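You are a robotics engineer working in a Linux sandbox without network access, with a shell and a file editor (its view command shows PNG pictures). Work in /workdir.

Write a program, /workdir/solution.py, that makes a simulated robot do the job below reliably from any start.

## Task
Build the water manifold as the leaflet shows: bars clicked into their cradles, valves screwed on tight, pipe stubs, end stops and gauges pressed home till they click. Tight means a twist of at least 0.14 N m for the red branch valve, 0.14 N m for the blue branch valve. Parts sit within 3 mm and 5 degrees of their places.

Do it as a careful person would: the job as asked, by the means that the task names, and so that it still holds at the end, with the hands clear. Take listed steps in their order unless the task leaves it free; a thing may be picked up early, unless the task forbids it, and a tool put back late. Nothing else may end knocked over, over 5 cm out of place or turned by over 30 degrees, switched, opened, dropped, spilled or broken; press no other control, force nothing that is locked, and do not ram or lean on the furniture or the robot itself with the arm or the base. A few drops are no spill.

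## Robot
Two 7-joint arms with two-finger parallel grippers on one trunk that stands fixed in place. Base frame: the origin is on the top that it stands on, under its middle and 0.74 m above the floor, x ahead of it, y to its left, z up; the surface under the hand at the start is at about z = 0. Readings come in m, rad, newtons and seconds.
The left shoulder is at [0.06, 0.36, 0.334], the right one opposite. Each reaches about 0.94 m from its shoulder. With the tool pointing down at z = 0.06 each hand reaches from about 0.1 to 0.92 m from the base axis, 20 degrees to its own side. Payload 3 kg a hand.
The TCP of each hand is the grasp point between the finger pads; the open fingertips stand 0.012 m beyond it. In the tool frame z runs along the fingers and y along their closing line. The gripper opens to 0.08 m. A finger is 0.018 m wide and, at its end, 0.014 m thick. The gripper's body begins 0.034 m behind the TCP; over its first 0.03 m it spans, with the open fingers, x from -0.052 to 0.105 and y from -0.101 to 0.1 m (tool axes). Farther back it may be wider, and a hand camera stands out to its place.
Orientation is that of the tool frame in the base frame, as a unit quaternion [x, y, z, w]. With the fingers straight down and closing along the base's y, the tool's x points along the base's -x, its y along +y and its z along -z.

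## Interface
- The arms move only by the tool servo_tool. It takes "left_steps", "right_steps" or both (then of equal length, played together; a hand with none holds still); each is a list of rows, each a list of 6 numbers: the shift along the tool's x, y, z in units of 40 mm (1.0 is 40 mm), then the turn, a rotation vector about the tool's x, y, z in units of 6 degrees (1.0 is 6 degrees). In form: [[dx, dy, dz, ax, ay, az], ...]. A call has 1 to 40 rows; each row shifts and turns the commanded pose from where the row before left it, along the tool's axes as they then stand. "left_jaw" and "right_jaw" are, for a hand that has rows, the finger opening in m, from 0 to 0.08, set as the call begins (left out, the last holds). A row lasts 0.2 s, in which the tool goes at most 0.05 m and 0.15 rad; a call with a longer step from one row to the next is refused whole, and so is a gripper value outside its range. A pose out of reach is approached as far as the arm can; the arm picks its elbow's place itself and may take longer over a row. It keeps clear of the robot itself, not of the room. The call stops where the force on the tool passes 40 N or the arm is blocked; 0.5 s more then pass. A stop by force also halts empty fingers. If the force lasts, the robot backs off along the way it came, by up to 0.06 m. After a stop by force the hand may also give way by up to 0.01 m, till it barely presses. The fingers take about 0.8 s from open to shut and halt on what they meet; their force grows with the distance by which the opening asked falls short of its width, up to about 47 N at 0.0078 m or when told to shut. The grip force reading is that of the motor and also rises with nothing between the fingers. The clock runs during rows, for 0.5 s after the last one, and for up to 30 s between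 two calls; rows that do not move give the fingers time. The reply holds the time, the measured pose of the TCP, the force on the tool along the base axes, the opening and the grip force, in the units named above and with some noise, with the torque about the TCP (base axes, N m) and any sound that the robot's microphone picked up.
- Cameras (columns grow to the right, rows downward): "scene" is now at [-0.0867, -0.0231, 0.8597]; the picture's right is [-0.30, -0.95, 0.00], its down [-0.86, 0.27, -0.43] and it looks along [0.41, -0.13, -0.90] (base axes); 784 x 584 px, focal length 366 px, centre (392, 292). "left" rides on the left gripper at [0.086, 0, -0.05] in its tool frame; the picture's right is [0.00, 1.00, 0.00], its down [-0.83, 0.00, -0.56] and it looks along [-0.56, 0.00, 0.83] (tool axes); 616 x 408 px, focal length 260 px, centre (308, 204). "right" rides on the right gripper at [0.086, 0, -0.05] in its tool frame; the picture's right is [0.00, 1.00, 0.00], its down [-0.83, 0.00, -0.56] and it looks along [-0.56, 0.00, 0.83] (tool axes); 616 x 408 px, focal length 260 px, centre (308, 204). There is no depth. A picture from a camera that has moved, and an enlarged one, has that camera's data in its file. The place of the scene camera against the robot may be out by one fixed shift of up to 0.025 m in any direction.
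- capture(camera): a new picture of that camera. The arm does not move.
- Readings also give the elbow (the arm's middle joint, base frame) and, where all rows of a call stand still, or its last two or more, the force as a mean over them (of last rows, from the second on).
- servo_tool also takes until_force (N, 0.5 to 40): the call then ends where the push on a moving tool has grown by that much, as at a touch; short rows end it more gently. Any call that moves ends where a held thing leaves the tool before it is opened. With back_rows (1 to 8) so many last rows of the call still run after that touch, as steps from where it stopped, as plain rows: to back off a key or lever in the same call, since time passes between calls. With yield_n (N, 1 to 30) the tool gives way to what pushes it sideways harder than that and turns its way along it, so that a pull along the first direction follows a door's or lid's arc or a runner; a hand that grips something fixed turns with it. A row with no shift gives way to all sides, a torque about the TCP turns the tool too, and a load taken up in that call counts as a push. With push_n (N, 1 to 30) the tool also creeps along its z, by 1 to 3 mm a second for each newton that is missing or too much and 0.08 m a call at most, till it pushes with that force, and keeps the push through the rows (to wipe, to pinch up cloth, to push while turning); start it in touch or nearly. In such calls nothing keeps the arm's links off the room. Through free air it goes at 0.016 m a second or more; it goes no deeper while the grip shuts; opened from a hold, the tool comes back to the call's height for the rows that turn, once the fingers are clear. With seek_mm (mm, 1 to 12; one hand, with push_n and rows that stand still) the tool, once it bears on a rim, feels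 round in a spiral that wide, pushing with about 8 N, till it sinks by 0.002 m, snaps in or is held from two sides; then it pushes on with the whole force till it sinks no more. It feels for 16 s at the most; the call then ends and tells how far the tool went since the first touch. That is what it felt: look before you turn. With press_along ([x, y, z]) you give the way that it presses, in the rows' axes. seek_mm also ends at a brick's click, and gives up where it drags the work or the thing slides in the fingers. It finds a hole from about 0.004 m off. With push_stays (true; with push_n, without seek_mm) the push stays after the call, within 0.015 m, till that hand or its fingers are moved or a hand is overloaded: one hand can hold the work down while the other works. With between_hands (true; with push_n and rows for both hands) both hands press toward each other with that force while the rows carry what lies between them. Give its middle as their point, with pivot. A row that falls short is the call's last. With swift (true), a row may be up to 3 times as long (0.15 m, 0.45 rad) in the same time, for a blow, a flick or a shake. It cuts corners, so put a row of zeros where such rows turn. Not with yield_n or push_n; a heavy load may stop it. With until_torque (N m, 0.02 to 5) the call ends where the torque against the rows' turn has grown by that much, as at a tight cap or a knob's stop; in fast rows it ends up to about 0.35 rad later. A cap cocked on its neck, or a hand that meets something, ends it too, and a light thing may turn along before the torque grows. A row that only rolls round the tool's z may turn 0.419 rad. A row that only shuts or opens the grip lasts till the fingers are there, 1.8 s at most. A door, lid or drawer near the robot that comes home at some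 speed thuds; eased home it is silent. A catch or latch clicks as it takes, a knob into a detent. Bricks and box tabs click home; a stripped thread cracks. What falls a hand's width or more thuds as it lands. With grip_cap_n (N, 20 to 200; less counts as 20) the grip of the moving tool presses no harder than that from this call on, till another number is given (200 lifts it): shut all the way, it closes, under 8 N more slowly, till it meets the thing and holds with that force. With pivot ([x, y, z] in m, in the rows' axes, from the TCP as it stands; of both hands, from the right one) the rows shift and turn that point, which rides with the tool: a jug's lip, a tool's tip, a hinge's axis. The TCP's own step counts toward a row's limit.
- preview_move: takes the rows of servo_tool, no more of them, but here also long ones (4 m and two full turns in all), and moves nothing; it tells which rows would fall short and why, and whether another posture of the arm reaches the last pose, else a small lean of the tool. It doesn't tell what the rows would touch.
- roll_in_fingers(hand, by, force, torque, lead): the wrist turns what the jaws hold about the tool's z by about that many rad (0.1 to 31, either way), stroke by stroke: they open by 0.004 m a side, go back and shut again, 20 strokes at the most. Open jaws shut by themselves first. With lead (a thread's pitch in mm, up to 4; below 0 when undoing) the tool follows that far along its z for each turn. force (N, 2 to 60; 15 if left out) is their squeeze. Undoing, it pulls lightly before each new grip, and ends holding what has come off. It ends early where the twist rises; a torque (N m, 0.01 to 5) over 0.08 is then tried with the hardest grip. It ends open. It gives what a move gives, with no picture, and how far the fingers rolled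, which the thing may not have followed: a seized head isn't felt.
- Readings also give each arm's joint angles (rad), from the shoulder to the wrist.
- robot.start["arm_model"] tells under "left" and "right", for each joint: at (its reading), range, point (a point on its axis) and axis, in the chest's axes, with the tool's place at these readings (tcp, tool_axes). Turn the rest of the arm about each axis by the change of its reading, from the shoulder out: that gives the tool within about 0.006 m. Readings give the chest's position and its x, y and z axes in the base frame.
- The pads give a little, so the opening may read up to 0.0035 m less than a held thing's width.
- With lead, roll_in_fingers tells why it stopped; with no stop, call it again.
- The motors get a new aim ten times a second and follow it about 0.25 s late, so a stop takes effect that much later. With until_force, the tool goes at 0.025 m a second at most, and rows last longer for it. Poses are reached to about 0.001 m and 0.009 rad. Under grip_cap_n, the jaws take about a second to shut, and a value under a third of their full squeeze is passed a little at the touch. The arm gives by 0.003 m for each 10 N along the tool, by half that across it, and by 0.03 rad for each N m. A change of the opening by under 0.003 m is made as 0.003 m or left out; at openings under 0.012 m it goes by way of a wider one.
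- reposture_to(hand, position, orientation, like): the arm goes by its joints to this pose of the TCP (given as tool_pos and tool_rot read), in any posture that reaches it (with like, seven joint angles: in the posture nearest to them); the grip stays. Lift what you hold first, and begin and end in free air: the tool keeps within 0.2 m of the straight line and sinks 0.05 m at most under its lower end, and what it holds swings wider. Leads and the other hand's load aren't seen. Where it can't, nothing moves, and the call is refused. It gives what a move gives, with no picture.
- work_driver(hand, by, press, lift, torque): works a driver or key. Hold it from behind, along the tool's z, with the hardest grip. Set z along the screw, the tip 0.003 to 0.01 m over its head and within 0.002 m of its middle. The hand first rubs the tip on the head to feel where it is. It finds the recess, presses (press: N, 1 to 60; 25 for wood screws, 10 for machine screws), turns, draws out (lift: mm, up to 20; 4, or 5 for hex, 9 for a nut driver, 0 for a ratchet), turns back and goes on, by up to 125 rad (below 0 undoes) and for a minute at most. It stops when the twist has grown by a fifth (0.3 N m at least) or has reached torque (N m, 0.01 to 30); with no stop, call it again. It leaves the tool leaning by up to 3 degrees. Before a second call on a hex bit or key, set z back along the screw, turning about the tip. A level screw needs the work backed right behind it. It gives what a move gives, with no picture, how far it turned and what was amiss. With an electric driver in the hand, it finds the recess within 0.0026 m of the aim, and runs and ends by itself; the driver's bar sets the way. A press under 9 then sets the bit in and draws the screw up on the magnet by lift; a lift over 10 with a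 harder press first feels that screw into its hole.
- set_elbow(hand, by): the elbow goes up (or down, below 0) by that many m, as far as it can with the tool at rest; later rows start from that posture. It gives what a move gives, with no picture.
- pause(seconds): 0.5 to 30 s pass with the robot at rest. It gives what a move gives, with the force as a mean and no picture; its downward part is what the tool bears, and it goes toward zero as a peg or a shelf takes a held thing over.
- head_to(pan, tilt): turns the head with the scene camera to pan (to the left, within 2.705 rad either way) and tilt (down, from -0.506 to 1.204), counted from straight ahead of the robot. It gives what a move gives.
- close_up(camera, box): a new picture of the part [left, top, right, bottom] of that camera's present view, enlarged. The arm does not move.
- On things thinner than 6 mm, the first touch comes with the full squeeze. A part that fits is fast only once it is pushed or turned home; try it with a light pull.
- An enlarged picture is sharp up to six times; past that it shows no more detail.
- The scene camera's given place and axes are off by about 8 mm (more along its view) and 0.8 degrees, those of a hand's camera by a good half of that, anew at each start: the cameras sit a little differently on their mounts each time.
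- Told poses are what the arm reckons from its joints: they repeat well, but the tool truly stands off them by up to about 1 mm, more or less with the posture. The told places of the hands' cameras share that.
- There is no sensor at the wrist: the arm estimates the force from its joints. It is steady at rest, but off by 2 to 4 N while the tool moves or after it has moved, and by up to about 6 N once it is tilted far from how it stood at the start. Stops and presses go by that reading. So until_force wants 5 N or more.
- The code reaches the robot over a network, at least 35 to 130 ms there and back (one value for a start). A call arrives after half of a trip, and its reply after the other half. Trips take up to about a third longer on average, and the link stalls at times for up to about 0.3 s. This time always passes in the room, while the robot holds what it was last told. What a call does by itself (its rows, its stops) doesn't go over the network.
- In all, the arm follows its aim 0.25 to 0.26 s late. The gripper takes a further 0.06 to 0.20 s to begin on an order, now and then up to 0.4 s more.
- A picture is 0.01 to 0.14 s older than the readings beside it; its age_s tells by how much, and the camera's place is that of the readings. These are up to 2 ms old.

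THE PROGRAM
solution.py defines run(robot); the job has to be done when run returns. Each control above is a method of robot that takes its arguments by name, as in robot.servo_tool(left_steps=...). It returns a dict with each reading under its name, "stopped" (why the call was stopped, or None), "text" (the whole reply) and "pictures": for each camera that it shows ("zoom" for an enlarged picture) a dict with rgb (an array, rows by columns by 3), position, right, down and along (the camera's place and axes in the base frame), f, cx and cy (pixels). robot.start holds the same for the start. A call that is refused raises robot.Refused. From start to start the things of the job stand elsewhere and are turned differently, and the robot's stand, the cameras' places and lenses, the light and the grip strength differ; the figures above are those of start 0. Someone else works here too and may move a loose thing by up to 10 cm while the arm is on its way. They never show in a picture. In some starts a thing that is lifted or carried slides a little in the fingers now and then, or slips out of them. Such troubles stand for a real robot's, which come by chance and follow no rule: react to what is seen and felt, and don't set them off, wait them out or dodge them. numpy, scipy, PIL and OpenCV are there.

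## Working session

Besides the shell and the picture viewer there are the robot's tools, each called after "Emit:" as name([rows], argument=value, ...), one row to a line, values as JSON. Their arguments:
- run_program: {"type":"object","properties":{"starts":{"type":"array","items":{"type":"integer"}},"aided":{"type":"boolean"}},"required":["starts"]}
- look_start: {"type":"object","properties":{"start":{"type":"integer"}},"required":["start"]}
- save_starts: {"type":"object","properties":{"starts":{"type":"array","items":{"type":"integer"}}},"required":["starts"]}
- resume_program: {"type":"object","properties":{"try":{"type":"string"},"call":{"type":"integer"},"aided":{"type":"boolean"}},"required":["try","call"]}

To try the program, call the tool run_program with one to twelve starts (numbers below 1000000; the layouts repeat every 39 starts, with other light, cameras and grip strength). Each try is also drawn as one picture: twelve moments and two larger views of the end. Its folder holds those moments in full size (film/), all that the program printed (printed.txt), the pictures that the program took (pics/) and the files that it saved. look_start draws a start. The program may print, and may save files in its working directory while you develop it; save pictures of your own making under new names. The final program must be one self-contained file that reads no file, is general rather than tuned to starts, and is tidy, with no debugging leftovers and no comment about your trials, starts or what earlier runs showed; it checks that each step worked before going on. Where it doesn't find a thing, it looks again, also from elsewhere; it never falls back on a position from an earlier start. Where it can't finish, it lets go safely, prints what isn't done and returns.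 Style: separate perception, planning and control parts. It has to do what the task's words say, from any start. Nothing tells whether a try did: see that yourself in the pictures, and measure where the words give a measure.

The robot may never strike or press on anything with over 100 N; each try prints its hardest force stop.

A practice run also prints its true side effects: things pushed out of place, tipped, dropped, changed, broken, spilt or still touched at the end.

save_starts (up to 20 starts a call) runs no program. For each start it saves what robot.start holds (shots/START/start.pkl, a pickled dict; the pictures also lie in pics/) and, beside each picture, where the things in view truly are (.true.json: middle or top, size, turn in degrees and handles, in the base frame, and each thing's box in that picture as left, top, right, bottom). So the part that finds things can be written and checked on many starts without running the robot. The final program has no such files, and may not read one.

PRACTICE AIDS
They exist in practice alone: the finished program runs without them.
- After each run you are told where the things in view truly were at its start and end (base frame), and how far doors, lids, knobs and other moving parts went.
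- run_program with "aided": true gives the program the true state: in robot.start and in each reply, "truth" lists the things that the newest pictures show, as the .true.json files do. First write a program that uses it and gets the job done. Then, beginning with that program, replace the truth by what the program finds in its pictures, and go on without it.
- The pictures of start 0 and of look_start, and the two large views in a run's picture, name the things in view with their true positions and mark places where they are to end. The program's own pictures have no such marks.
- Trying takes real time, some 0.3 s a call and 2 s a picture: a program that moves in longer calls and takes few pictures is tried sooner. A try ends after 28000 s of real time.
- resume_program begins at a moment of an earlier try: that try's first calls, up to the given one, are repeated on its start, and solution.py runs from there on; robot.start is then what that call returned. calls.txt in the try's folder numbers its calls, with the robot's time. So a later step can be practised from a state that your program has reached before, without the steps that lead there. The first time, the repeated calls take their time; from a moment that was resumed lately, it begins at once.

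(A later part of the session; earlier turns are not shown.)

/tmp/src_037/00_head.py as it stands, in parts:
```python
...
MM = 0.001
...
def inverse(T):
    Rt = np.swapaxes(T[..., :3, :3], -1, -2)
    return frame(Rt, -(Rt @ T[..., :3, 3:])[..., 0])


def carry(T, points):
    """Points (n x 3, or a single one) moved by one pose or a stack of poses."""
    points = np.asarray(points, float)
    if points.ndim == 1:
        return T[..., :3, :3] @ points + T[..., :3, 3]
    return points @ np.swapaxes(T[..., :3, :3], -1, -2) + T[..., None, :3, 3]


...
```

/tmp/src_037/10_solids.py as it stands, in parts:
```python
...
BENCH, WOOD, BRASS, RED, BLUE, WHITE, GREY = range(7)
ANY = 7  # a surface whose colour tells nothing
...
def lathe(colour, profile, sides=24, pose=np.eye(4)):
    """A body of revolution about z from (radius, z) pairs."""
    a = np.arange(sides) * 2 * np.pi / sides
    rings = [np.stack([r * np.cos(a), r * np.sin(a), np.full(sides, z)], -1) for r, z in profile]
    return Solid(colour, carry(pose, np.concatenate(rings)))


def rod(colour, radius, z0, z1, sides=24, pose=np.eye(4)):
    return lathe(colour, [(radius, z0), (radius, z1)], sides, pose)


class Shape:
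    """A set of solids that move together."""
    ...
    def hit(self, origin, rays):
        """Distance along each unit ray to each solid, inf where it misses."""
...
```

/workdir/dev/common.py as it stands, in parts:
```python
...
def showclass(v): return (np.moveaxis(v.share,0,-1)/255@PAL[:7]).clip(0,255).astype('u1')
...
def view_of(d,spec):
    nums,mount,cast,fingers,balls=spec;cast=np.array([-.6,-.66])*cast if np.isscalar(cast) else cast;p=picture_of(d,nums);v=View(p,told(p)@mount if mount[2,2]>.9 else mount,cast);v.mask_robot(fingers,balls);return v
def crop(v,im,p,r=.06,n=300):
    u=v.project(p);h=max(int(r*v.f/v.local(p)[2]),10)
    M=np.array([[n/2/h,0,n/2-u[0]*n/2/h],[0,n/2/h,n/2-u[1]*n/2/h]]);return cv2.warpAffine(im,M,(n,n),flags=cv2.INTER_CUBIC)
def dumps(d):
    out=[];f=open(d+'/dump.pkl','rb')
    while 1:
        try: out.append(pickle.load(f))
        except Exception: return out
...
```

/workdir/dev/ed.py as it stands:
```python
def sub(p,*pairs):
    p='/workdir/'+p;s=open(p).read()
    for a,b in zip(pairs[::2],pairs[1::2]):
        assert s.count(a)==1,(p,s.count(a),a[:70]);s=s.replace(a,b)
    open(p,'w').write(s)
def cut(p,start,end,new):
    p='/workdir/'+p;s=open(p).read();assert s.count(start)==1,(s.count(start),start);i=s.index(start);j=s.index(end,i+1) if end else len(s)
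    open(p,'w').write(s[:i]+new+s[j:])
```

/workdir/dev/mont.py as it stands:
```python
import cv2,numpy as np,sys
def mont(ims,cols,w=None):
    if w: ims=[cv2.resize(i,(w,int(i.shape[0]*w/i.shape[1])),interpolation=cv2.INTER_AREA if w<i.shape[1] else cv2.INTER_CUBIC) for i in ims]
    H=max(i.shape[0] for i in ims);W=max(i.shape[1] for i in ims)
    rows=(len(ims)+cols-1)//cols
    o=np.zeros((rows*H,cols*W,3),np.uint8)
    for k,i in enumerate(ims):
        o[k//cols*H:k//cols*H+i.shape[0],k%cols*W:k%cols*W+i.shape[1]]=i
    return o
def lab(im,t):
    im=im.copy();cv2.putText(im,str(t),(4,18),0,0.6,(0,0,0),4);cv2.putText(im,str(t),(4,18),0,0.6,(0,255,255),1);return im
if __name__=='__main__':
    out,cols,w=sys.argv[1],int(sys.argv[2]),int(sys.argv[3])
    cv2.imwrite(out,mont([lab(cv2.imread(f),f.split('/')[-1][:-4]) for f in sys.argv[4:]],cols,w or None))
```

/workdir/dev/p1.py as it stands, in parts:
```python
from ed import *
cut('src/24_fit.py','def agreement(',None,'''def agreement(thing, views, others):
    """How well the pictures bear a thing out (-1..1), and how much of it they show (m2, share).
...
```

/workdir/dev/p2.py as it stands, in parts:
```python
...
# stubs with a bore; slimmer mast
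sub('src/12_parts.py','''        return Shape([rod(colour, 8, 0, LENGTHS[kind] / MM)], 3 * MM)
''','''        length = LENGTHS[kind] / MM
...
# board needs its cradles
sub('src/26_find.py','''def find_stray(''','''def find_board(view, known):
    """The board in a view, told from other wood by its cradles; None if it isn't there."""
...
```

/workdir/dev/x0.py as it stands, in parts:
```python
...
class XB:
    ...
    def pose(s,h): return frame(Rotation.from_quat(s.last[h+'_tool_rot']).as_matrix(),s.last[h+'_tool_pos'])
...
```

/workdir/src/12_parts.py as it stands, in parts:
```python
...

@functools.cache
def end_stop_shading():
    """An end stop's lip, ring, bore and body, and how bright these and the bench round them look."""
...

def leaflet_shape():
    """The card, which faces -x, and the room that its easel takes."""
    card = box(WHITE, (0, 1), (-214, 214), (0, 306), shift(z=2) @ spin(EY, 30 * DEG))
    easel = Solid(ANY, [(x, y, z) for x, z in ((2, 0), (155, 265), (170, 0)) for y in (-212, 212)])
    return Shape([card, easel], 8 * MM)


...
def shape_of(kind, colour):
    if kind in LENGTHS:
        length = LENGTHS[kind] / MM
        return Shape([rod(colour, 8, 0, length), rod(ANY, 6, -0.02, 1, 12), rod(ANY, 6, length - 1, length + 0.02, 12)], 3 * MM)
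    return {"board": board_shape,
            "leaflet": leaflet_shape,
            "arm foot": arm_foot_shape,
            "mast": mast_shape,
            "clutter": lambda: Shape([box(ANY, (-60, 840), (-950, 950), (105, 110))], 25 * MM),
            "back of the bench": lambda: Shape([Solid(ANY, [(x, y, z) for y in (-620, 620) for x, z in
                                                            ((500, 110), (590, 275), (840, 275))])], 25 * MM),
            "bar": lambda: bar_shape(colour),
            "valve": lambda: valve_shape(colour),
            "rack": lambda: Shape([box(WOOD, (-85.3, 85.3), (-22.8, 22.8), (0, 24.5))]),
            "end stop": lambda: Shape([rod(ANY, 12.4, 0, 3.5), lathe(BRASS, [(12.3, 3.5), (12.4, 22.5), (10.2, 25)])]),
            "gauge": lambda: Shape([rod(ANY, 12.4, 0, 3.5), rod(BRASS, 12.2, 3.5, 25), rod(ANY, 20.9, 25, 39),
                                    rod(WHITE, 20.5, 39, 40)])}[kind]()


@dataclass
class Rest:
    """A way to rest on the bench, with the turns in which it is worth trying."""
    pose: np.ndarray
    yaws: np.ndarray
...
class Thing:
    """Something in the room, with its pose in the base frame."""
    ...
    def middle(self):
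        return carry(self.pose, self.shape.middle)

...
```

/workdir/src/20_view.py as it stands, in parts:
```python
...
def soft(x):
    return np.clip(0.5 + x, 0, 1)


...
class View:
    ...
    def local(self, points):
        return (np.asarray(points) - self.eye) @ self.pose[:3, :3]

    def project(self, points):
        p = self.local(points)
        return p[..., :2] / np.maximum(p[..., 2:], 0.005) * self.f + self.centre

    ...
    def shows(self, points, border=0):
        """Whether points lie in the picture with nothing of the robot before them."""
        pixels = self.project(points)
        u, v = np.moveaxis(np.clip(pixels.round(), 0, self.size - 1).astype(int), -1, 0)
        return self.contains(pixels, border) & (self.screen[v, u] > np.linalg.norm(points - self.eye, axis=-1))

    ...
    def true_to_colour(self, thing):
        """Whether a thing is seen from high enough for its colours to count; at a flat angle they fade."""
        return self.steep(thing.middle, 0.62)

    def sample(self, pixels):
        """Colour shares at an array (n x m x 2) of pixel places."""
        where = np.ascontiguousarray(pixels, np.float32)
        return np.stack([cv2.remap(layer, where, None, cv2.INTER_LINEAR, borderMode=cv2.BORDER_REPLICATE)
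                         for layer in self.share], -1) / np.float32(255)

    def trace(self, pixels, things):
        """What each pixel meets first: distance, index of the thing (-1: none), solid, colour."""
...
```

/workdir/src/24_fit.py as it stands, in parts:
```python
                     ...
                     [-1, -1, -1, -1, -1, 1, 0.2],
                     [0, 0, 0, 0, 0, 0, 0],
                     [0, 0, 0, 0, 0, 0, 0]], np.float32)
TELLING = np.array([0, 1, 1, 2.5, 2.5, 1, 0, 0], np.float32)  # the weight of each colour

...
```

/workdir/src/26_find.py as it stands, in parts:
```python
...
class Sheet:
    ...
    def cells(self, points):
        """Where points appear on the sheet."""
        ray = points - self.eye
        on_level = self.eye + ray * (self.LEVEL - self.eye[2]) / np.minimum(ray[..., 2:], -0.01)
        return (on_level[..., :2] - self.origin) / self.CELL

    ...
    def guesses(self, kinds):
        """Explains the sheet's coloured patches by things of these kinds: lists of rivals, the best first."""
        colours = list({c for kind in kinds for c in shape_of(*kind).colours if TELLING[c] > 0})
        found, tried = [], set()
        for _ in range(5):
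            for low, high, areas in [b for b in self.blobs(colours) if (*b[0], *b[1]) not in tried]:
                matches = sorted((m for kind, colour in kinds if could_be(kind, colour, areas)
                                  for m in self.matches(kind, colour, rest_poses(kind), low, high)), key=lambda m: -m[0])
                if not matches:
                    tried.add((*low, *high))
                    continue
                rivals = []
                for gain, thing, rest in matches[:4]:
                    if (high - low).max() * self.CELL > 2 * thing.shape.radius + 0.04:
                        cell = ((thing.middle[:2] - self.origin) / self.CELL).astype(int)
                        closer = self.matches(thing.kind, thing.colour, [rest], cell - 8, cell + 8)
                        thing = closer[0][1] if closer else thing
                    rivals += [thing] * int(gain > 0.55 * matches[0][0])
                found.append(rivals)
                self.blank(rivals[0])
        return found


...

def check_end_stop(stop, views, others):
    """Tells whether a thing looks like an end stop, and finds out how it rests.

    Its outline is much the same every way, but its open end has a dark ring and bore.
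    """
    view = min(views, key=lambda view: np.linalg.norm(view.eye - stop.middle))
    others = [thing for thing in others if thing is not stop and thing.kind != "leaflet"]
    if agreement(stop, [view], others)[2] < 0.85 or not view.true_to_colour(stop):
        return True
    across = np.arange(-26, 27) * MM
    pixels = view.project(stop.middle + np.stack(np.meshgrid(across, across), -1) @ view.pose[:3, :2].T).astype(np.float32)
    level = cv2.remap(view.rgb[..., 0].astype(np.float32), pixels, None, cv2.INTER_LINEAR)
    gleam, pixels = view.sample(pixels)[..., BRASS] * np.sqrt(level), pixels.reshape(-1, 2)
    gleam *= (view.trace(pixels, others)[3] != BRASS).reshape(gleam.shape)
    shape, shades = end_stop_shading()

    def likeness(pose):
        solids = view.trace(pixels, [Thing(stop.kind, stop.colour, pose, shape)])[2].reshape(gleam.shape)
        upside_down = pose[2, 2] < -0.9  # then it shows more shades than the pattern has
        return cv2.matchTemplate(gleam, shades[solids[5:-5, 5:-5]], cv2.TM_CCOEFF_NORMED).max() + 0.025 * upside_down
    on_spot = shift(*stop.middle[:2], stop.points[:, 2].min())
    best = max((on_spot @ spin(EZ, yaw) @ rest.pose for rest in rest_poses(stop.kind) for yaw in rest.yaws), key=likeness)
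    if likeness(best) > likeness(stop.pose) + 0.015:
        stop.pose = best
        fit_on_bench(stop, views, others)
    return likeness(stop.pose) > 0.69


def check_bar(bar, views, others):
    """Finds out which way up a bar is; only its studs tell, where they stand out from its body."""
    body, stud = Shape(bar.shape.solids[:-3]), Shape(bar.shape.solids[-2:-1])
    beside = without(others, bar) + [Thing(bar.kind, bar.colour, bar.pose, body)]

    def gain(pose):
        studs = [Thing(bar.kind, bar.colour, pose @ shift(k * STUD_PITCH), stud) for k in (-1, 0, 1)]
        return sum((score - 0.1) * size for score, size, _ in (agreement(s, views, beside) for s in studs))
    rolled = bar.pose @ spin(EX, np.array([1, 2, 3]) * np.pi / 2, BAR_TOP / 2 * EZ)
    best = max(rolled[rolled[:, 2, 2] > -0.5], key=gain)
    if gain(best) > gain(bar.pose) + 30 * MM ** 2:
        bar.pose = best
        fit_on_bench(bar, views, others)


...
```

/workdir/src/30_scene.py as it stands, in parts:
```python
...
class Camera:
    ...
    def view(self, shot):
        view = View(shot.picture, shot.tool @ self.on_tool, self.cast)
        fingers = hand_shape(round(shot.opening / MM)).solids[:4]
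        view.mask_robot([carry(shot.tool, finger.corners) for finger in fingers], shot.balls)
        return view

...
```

View /workdir/v/a.png

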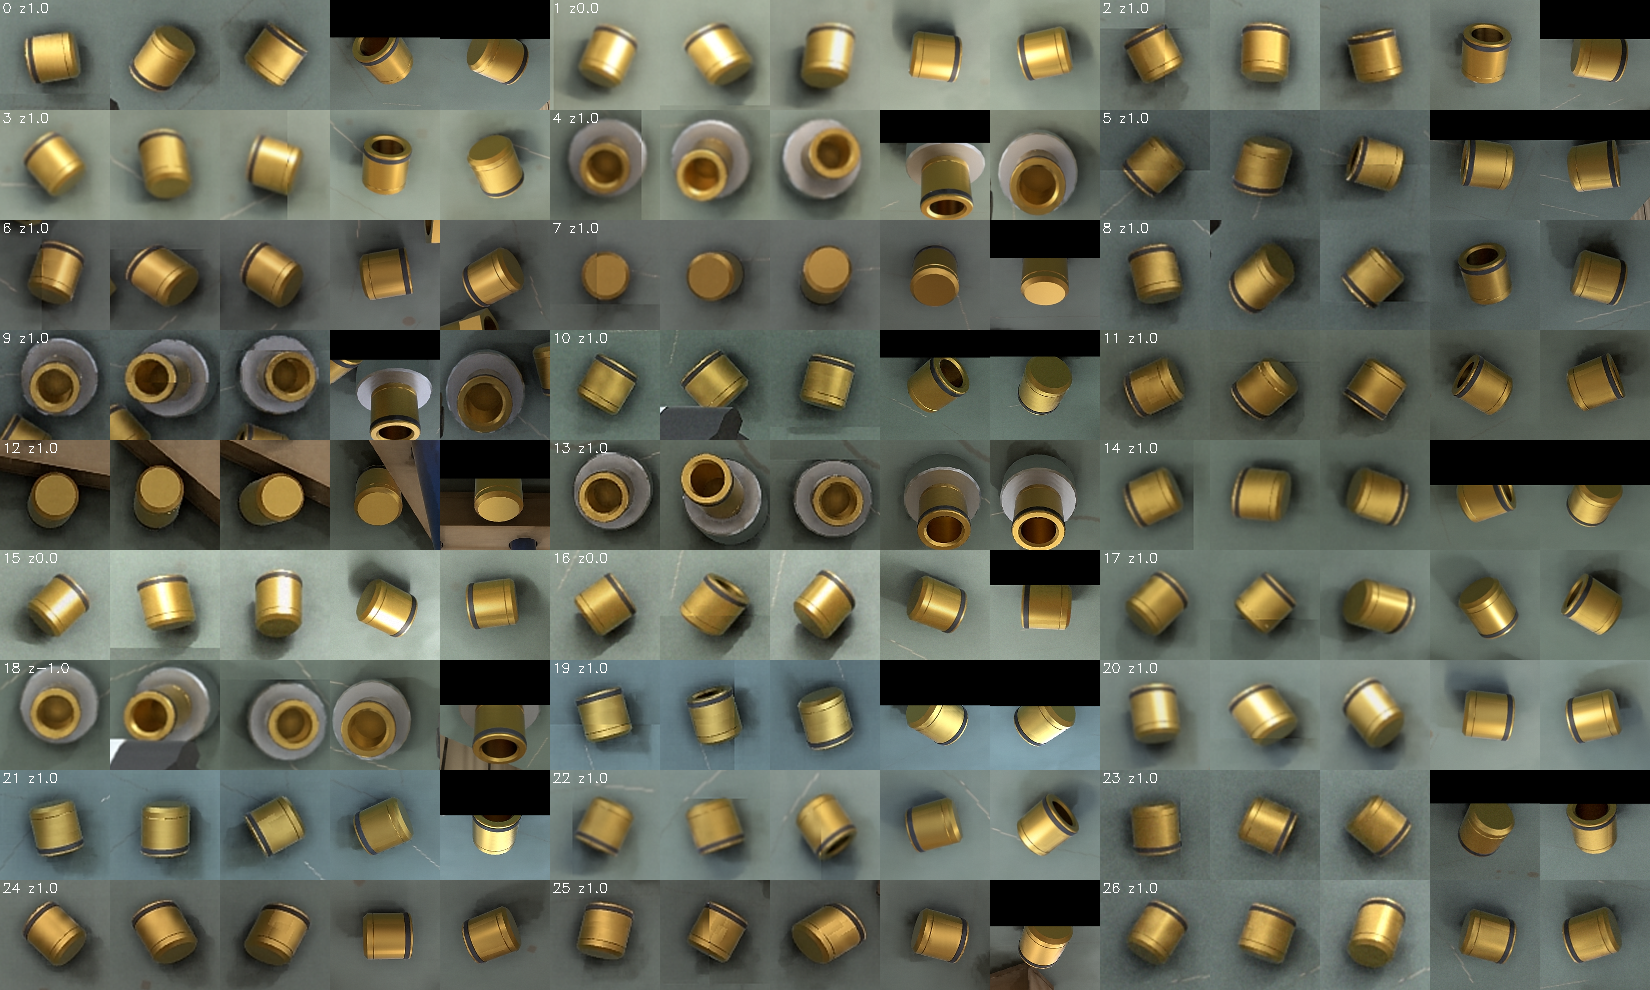

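```bash
cd /workdir && cat > dev/t_x.py <<'E'
from common import *
ims=[]
for s in (47,6):
    d='/workdir/runs/040_start%d'%s;rec=dumps(d)[-1];print(rec[0],rec[1],rec[4])
    for x in rec[2][:2]:
        v=view_of(d,x);ims.append(crop(v,np.ascontiguousarray(v.rgb[...,::-1]),rec[4][0],.13,300));ims.append(crop(v,showclass(v),rec[4][0],.13,300))
D=pickle.load(open('/workdir/v/es_data.pkl','rb'))
for k in (4,9,13,18):
    e=D[k];v=view_of(e['d'],e['far'][1]);print(e['kind']);ims.append(crop(v,showclass(v),e['pose'][:3,3],.05,300))
cv2.imwrite('/workdir/v/a.png',np.vstack([np.hstack(ims[:6]),np.hstack(ims[6:])]))
E
python3 dev/t_x.py
```

```text
update 375 (array([ 0.334, -0.748,  0.   ]), 0.22)
update 372 (array([0.562, 0.213, 0.   ]), 0.22)
end stop
end stop
end stop
end stop
```

View /workdir/v/a.png

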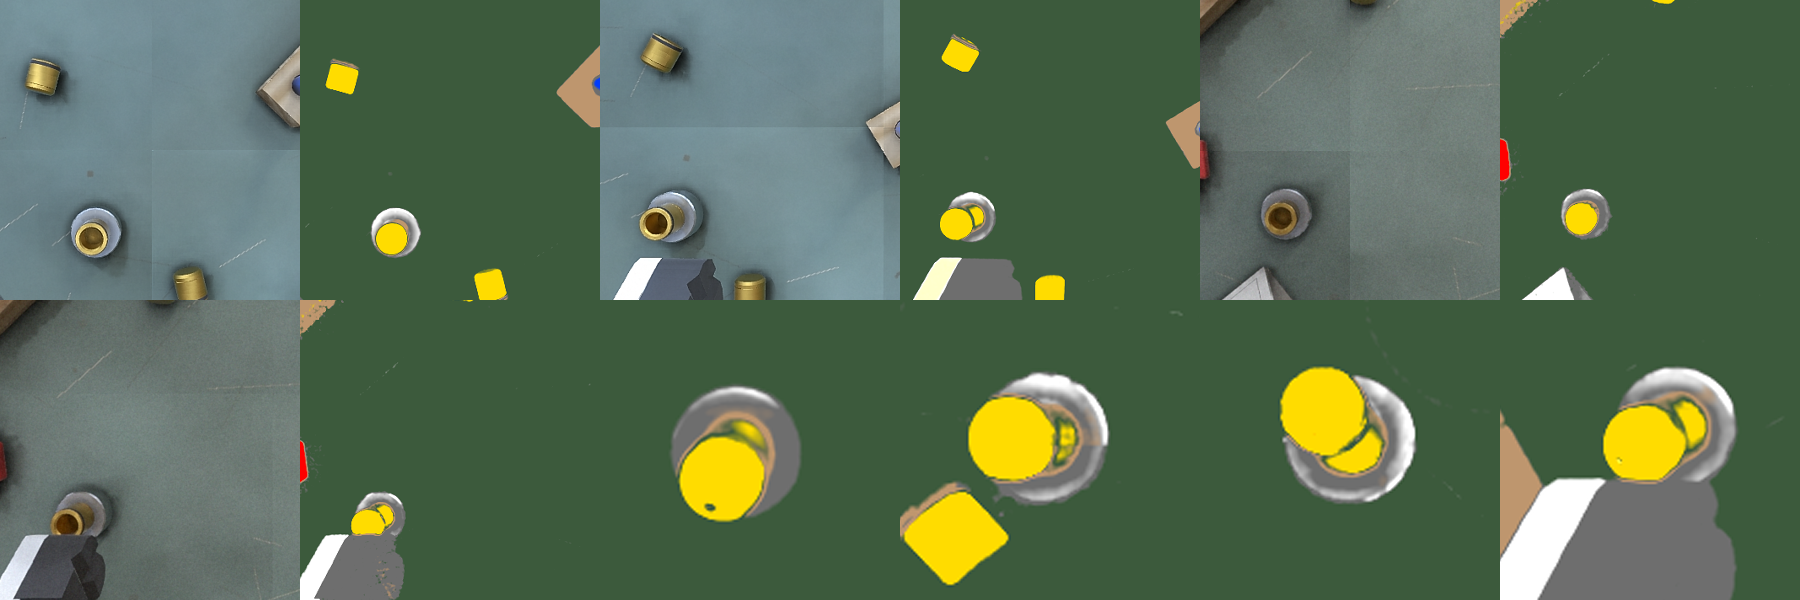

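```bash
cd /workdir && python3 - <<'E'
import sys;sys.path.insert(0,'dev')
from ed import *
cut('src/12_parts.py','@functools.cache\ndef end_stop_shading','def leaflet_shape','''def socket():
    """The open end of an end stop or a gauge: its dark ring, its rim and its bore."""
    return [rod(ANY, 12.4, 0, 4), rod(BRASS, 12, -0.03, 0.5), rod(BRASS, 8, -0.06, 0.5, 12)]


''')
cut('src/12_parts.py','            "end stop": lambda: Shape(','\n\n@dataclass\nclass Rest','''            "end stop": lambda: Shape(socket() + [lathe(BRASS, [(12.3, 4), (12.4, 22.5), (10.2, 25)])]),
            "gauge": lambda: Shape(socket() + [rod(BRASS, 12.2, 4, 25), rod(GREY, 19.5, 24.9, 26), rod(ANY, 20.9, 25, 39),
                                               rod(WHITE, 20.5, 39, 40)])}[kind]()
''')
sub('src/24_fit.py','''                     [0, 0, 0, 0, 0, 0, 0],
                     [0, 0, 0, 0, 0, 0, 0]], np.float32)
TELLING = np.array([0, 1, 1, 2.5, 2.5, 1, 0, 0], np.float32)''','''                     [-1, 0, -0.7, -1, -1, 1, 1],
                     [0, 0, 0, 0, 0, 0, 0]], np.float32)
TELLING = np.array([0, 1, 1, 2.5, 2.5, 1, 1, 0], np.float32)''')
sub('src/26_find.py','''shape_of(*kind).colours if TELLING[c] > 0})''','''shape_of(*kind).colours if c < GREY})''')
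cut('src/26_find.py','def check_end_stop(','def check_bar(','''class Glimpse:
    """The part of a view round an end stop, in cells of a millimetre."""
    # What brass, any other colour but the bench's, and darkness count in a cell, and what the cell costs, where it
    # should show: the ring, the rim, the bore, the body, brass at a flat angle (which mirrors the bench), and nothing.
    WORTH = np.array([(-0.3, 1.5, 0, -0.5), (2, 0.7, -1.5, -1), (1, 0.7, 2, -1), (2, 0.7, -1.5, -1), (1, 0.5, 0, -0.2),
                      (0, 0, 0, 0)], np.float32)
    SLACK = 4

    def __init__(self, view, middle, others):
        across = np.arange(-25, 26) * MM
        pixels = view.project(middle + np.stack(np.meshgrid(across, across), -1) @ view.pose[:3, :2].T).astype(np.float32)
        share, level = view.sample(pixels), cv2.remap(view.rgb[..., 0].astype(np.float32), pixels, None, cv2.INTER_LINEAR)
        brass = share[..., BRASS]
        depth, owner, _, colour = (a.reshape(brass.shape) for a in view.trace(pixels.reshape(-1, 2), others))
        bright = np.percentile(level[brass >= min(brass.max(), 0.8)], 70) + 1
        coloured = np.where(owner < 0, 1 - brass - share[..., BENCH], 0.25 * (1 - brass))
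        self.cells = np.stack([brass, coloured, brass * soft((0.62 - level / bright) / 0.2), 1 + 0 * brass], -1)
        self.cells[(depth < np.linalg.norm(middle - view.eye)) | (colour == BRASS)] = 0
        self.eye, self.rays = view.eye, view.rays(pixels[self.SLACK:-self.SLACK, self.SLACK:-self.SLACK])

    def likelihood(self, pose):
        """How well an end stop near a pose explains the cells."""
        shape, eye, rays = shape_of("end stop", BRASS), carry(inverse(pose), self.eye), self.rays.reshape(-1, 3) @ pose[:3, :3]
        depths = shape.hit(eye, rays)
        part = np.where(np.isfinite(depths.min(1)), depths.argmin(1), -1)
        planes, points = shape.planes[part], eye + rays * np.minimum(depths.min(1), 1)[:, None]
        facet = ((planes[..., :3] * points[:, None]).sum(-1) + planes[..., 3]).argmax(1)
        part[(part == 3) & ((planes[np.arange(len(rays)), facet, :3] * rays).sum(1) > -0.45)] = 4
        worth = self.WORTH[part].reshape(*self.rays.shape[:2], 4)
        return cv2.matchTemplate(self.cells.astype(np.float32), worth, cv2.TM_CCORR).max() / np.abs(1)


def check_end_stop(stop, views, others):
    return True


''')
E
cat > dev/es_data2.py <<'E'
from common import *
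# cache of small views round end stops: (label, name, middle, floor pose, [views], others)
import copy
out=[]
def small(v,p):
    u=v.project(p);h=int(.06*v.f/v.local(p)[2])+8;x0,y0=np.maximum(u.astype(int)-h,0);x1,y1=u.astype(int)+h
    w=copy.copy(v);w.rgb=v.rgb[y0:y1,x0:x1].copy();w.share=v.share[:,y0:y1,x0:x1].copy();w.screen=v.screen[y0:y1,x0:x1].copy();w.centre=v.centre-(x0,y0);w.size=np.array(w.rgb.shape[1::-1]);return w.__dict__
def add(label,name,d,specs,things,p,views=None):
    T=[Thing(*t) for t in things];t=min([t for t in T if t.kind=='end stop'],key=lambda t:np.linalg.norm(t.middle-p));views=views or [view_of(d,s) for s in specs]
    vs=[small(v,t.middle) for v in views if v.shows(t.middle[None],8)[0] and v.true_to_colour(t)]
    if vs: out.append((label,name,t.pose,vs,[(o.kind,o.colour,o.pose) for o in T if o is not t and np.linalg.norm(o.middle-p)<.15+o.shape.radius]))
for k,e in enumerate(pickle.load(open('/workdir/v/es_data.pkl','rb'))):
    if k in (4,9,13,18): continue
    p=Thing('end stop',BRASS,e['pose']).middle;label='up' if k in(7,12) else 'side'
    add(label,'%d far3'%k,e['d'],e['far'],e['things'],p)
    for j,s in enumerate(e['far']): add(label,'%d far%d.'%(k,j),e['d'],[s],e['things'],p)
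    for j,s in enumerate(e['near']): add(label,'%d near%d'%(k,j),e['d'],s[:1],e['things'],p)
for s,ns,label,p in ((43,(2548,2613),'down',(383,44,12)),(49,(2080,2139,2198),'side',(393,86,12))):
    d='/workdir/runs/037_start%d'%s;R=[r for r in dumps(d) if r[0]=='update'];last=R[-1][3]
    for r in R:
        if r[1] in ns+(2537 if s==43 else 2074,): add(label,'%d %d'%(s,r[1]),d,r[2],last if s==43 else [x for x in R if x[1]==2139][0][3],np.array(p)*MM)
for d in sorted(glob.glob('/workdir/runs/037_start*')+glob.glob('/workdir/runs/036_start[13][4-9]')):
    R=[r for r in dumps(d) if r[0]=='update']
    if len(R)<2: continue
    first=[Thing(*t).middle for t in R[1][3] if t[0]=='end stop'];views=[view_of(d,s) for s in R[0][2]]
    for j,p in enumerate(first):
        add('up','%s survey%d'%(d[-11:],j),d,None,R[1][3],p,views)
        for i,v in enumerate(views[::2]): add('up','%s sv%d.%d'%(d[-11:],j,i),d,None,R[1][3],p,[v])
        for r in R[1:]:
            if r[4] and np.linalg.norm(r[4][0]-p)<.005: add('up','%s near%d'%(d[-11:],r[1]),d,r[2],r[3],p);break
pickle.dump(out,open('/workdir/v/es2.pkl','wb'));print(Counter(o[0] for o in out))
E
timeout 560 python3 dev/es_data2.py
```

```text
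Counter({'up': 312, 'side': 149, 'down': 3})
```

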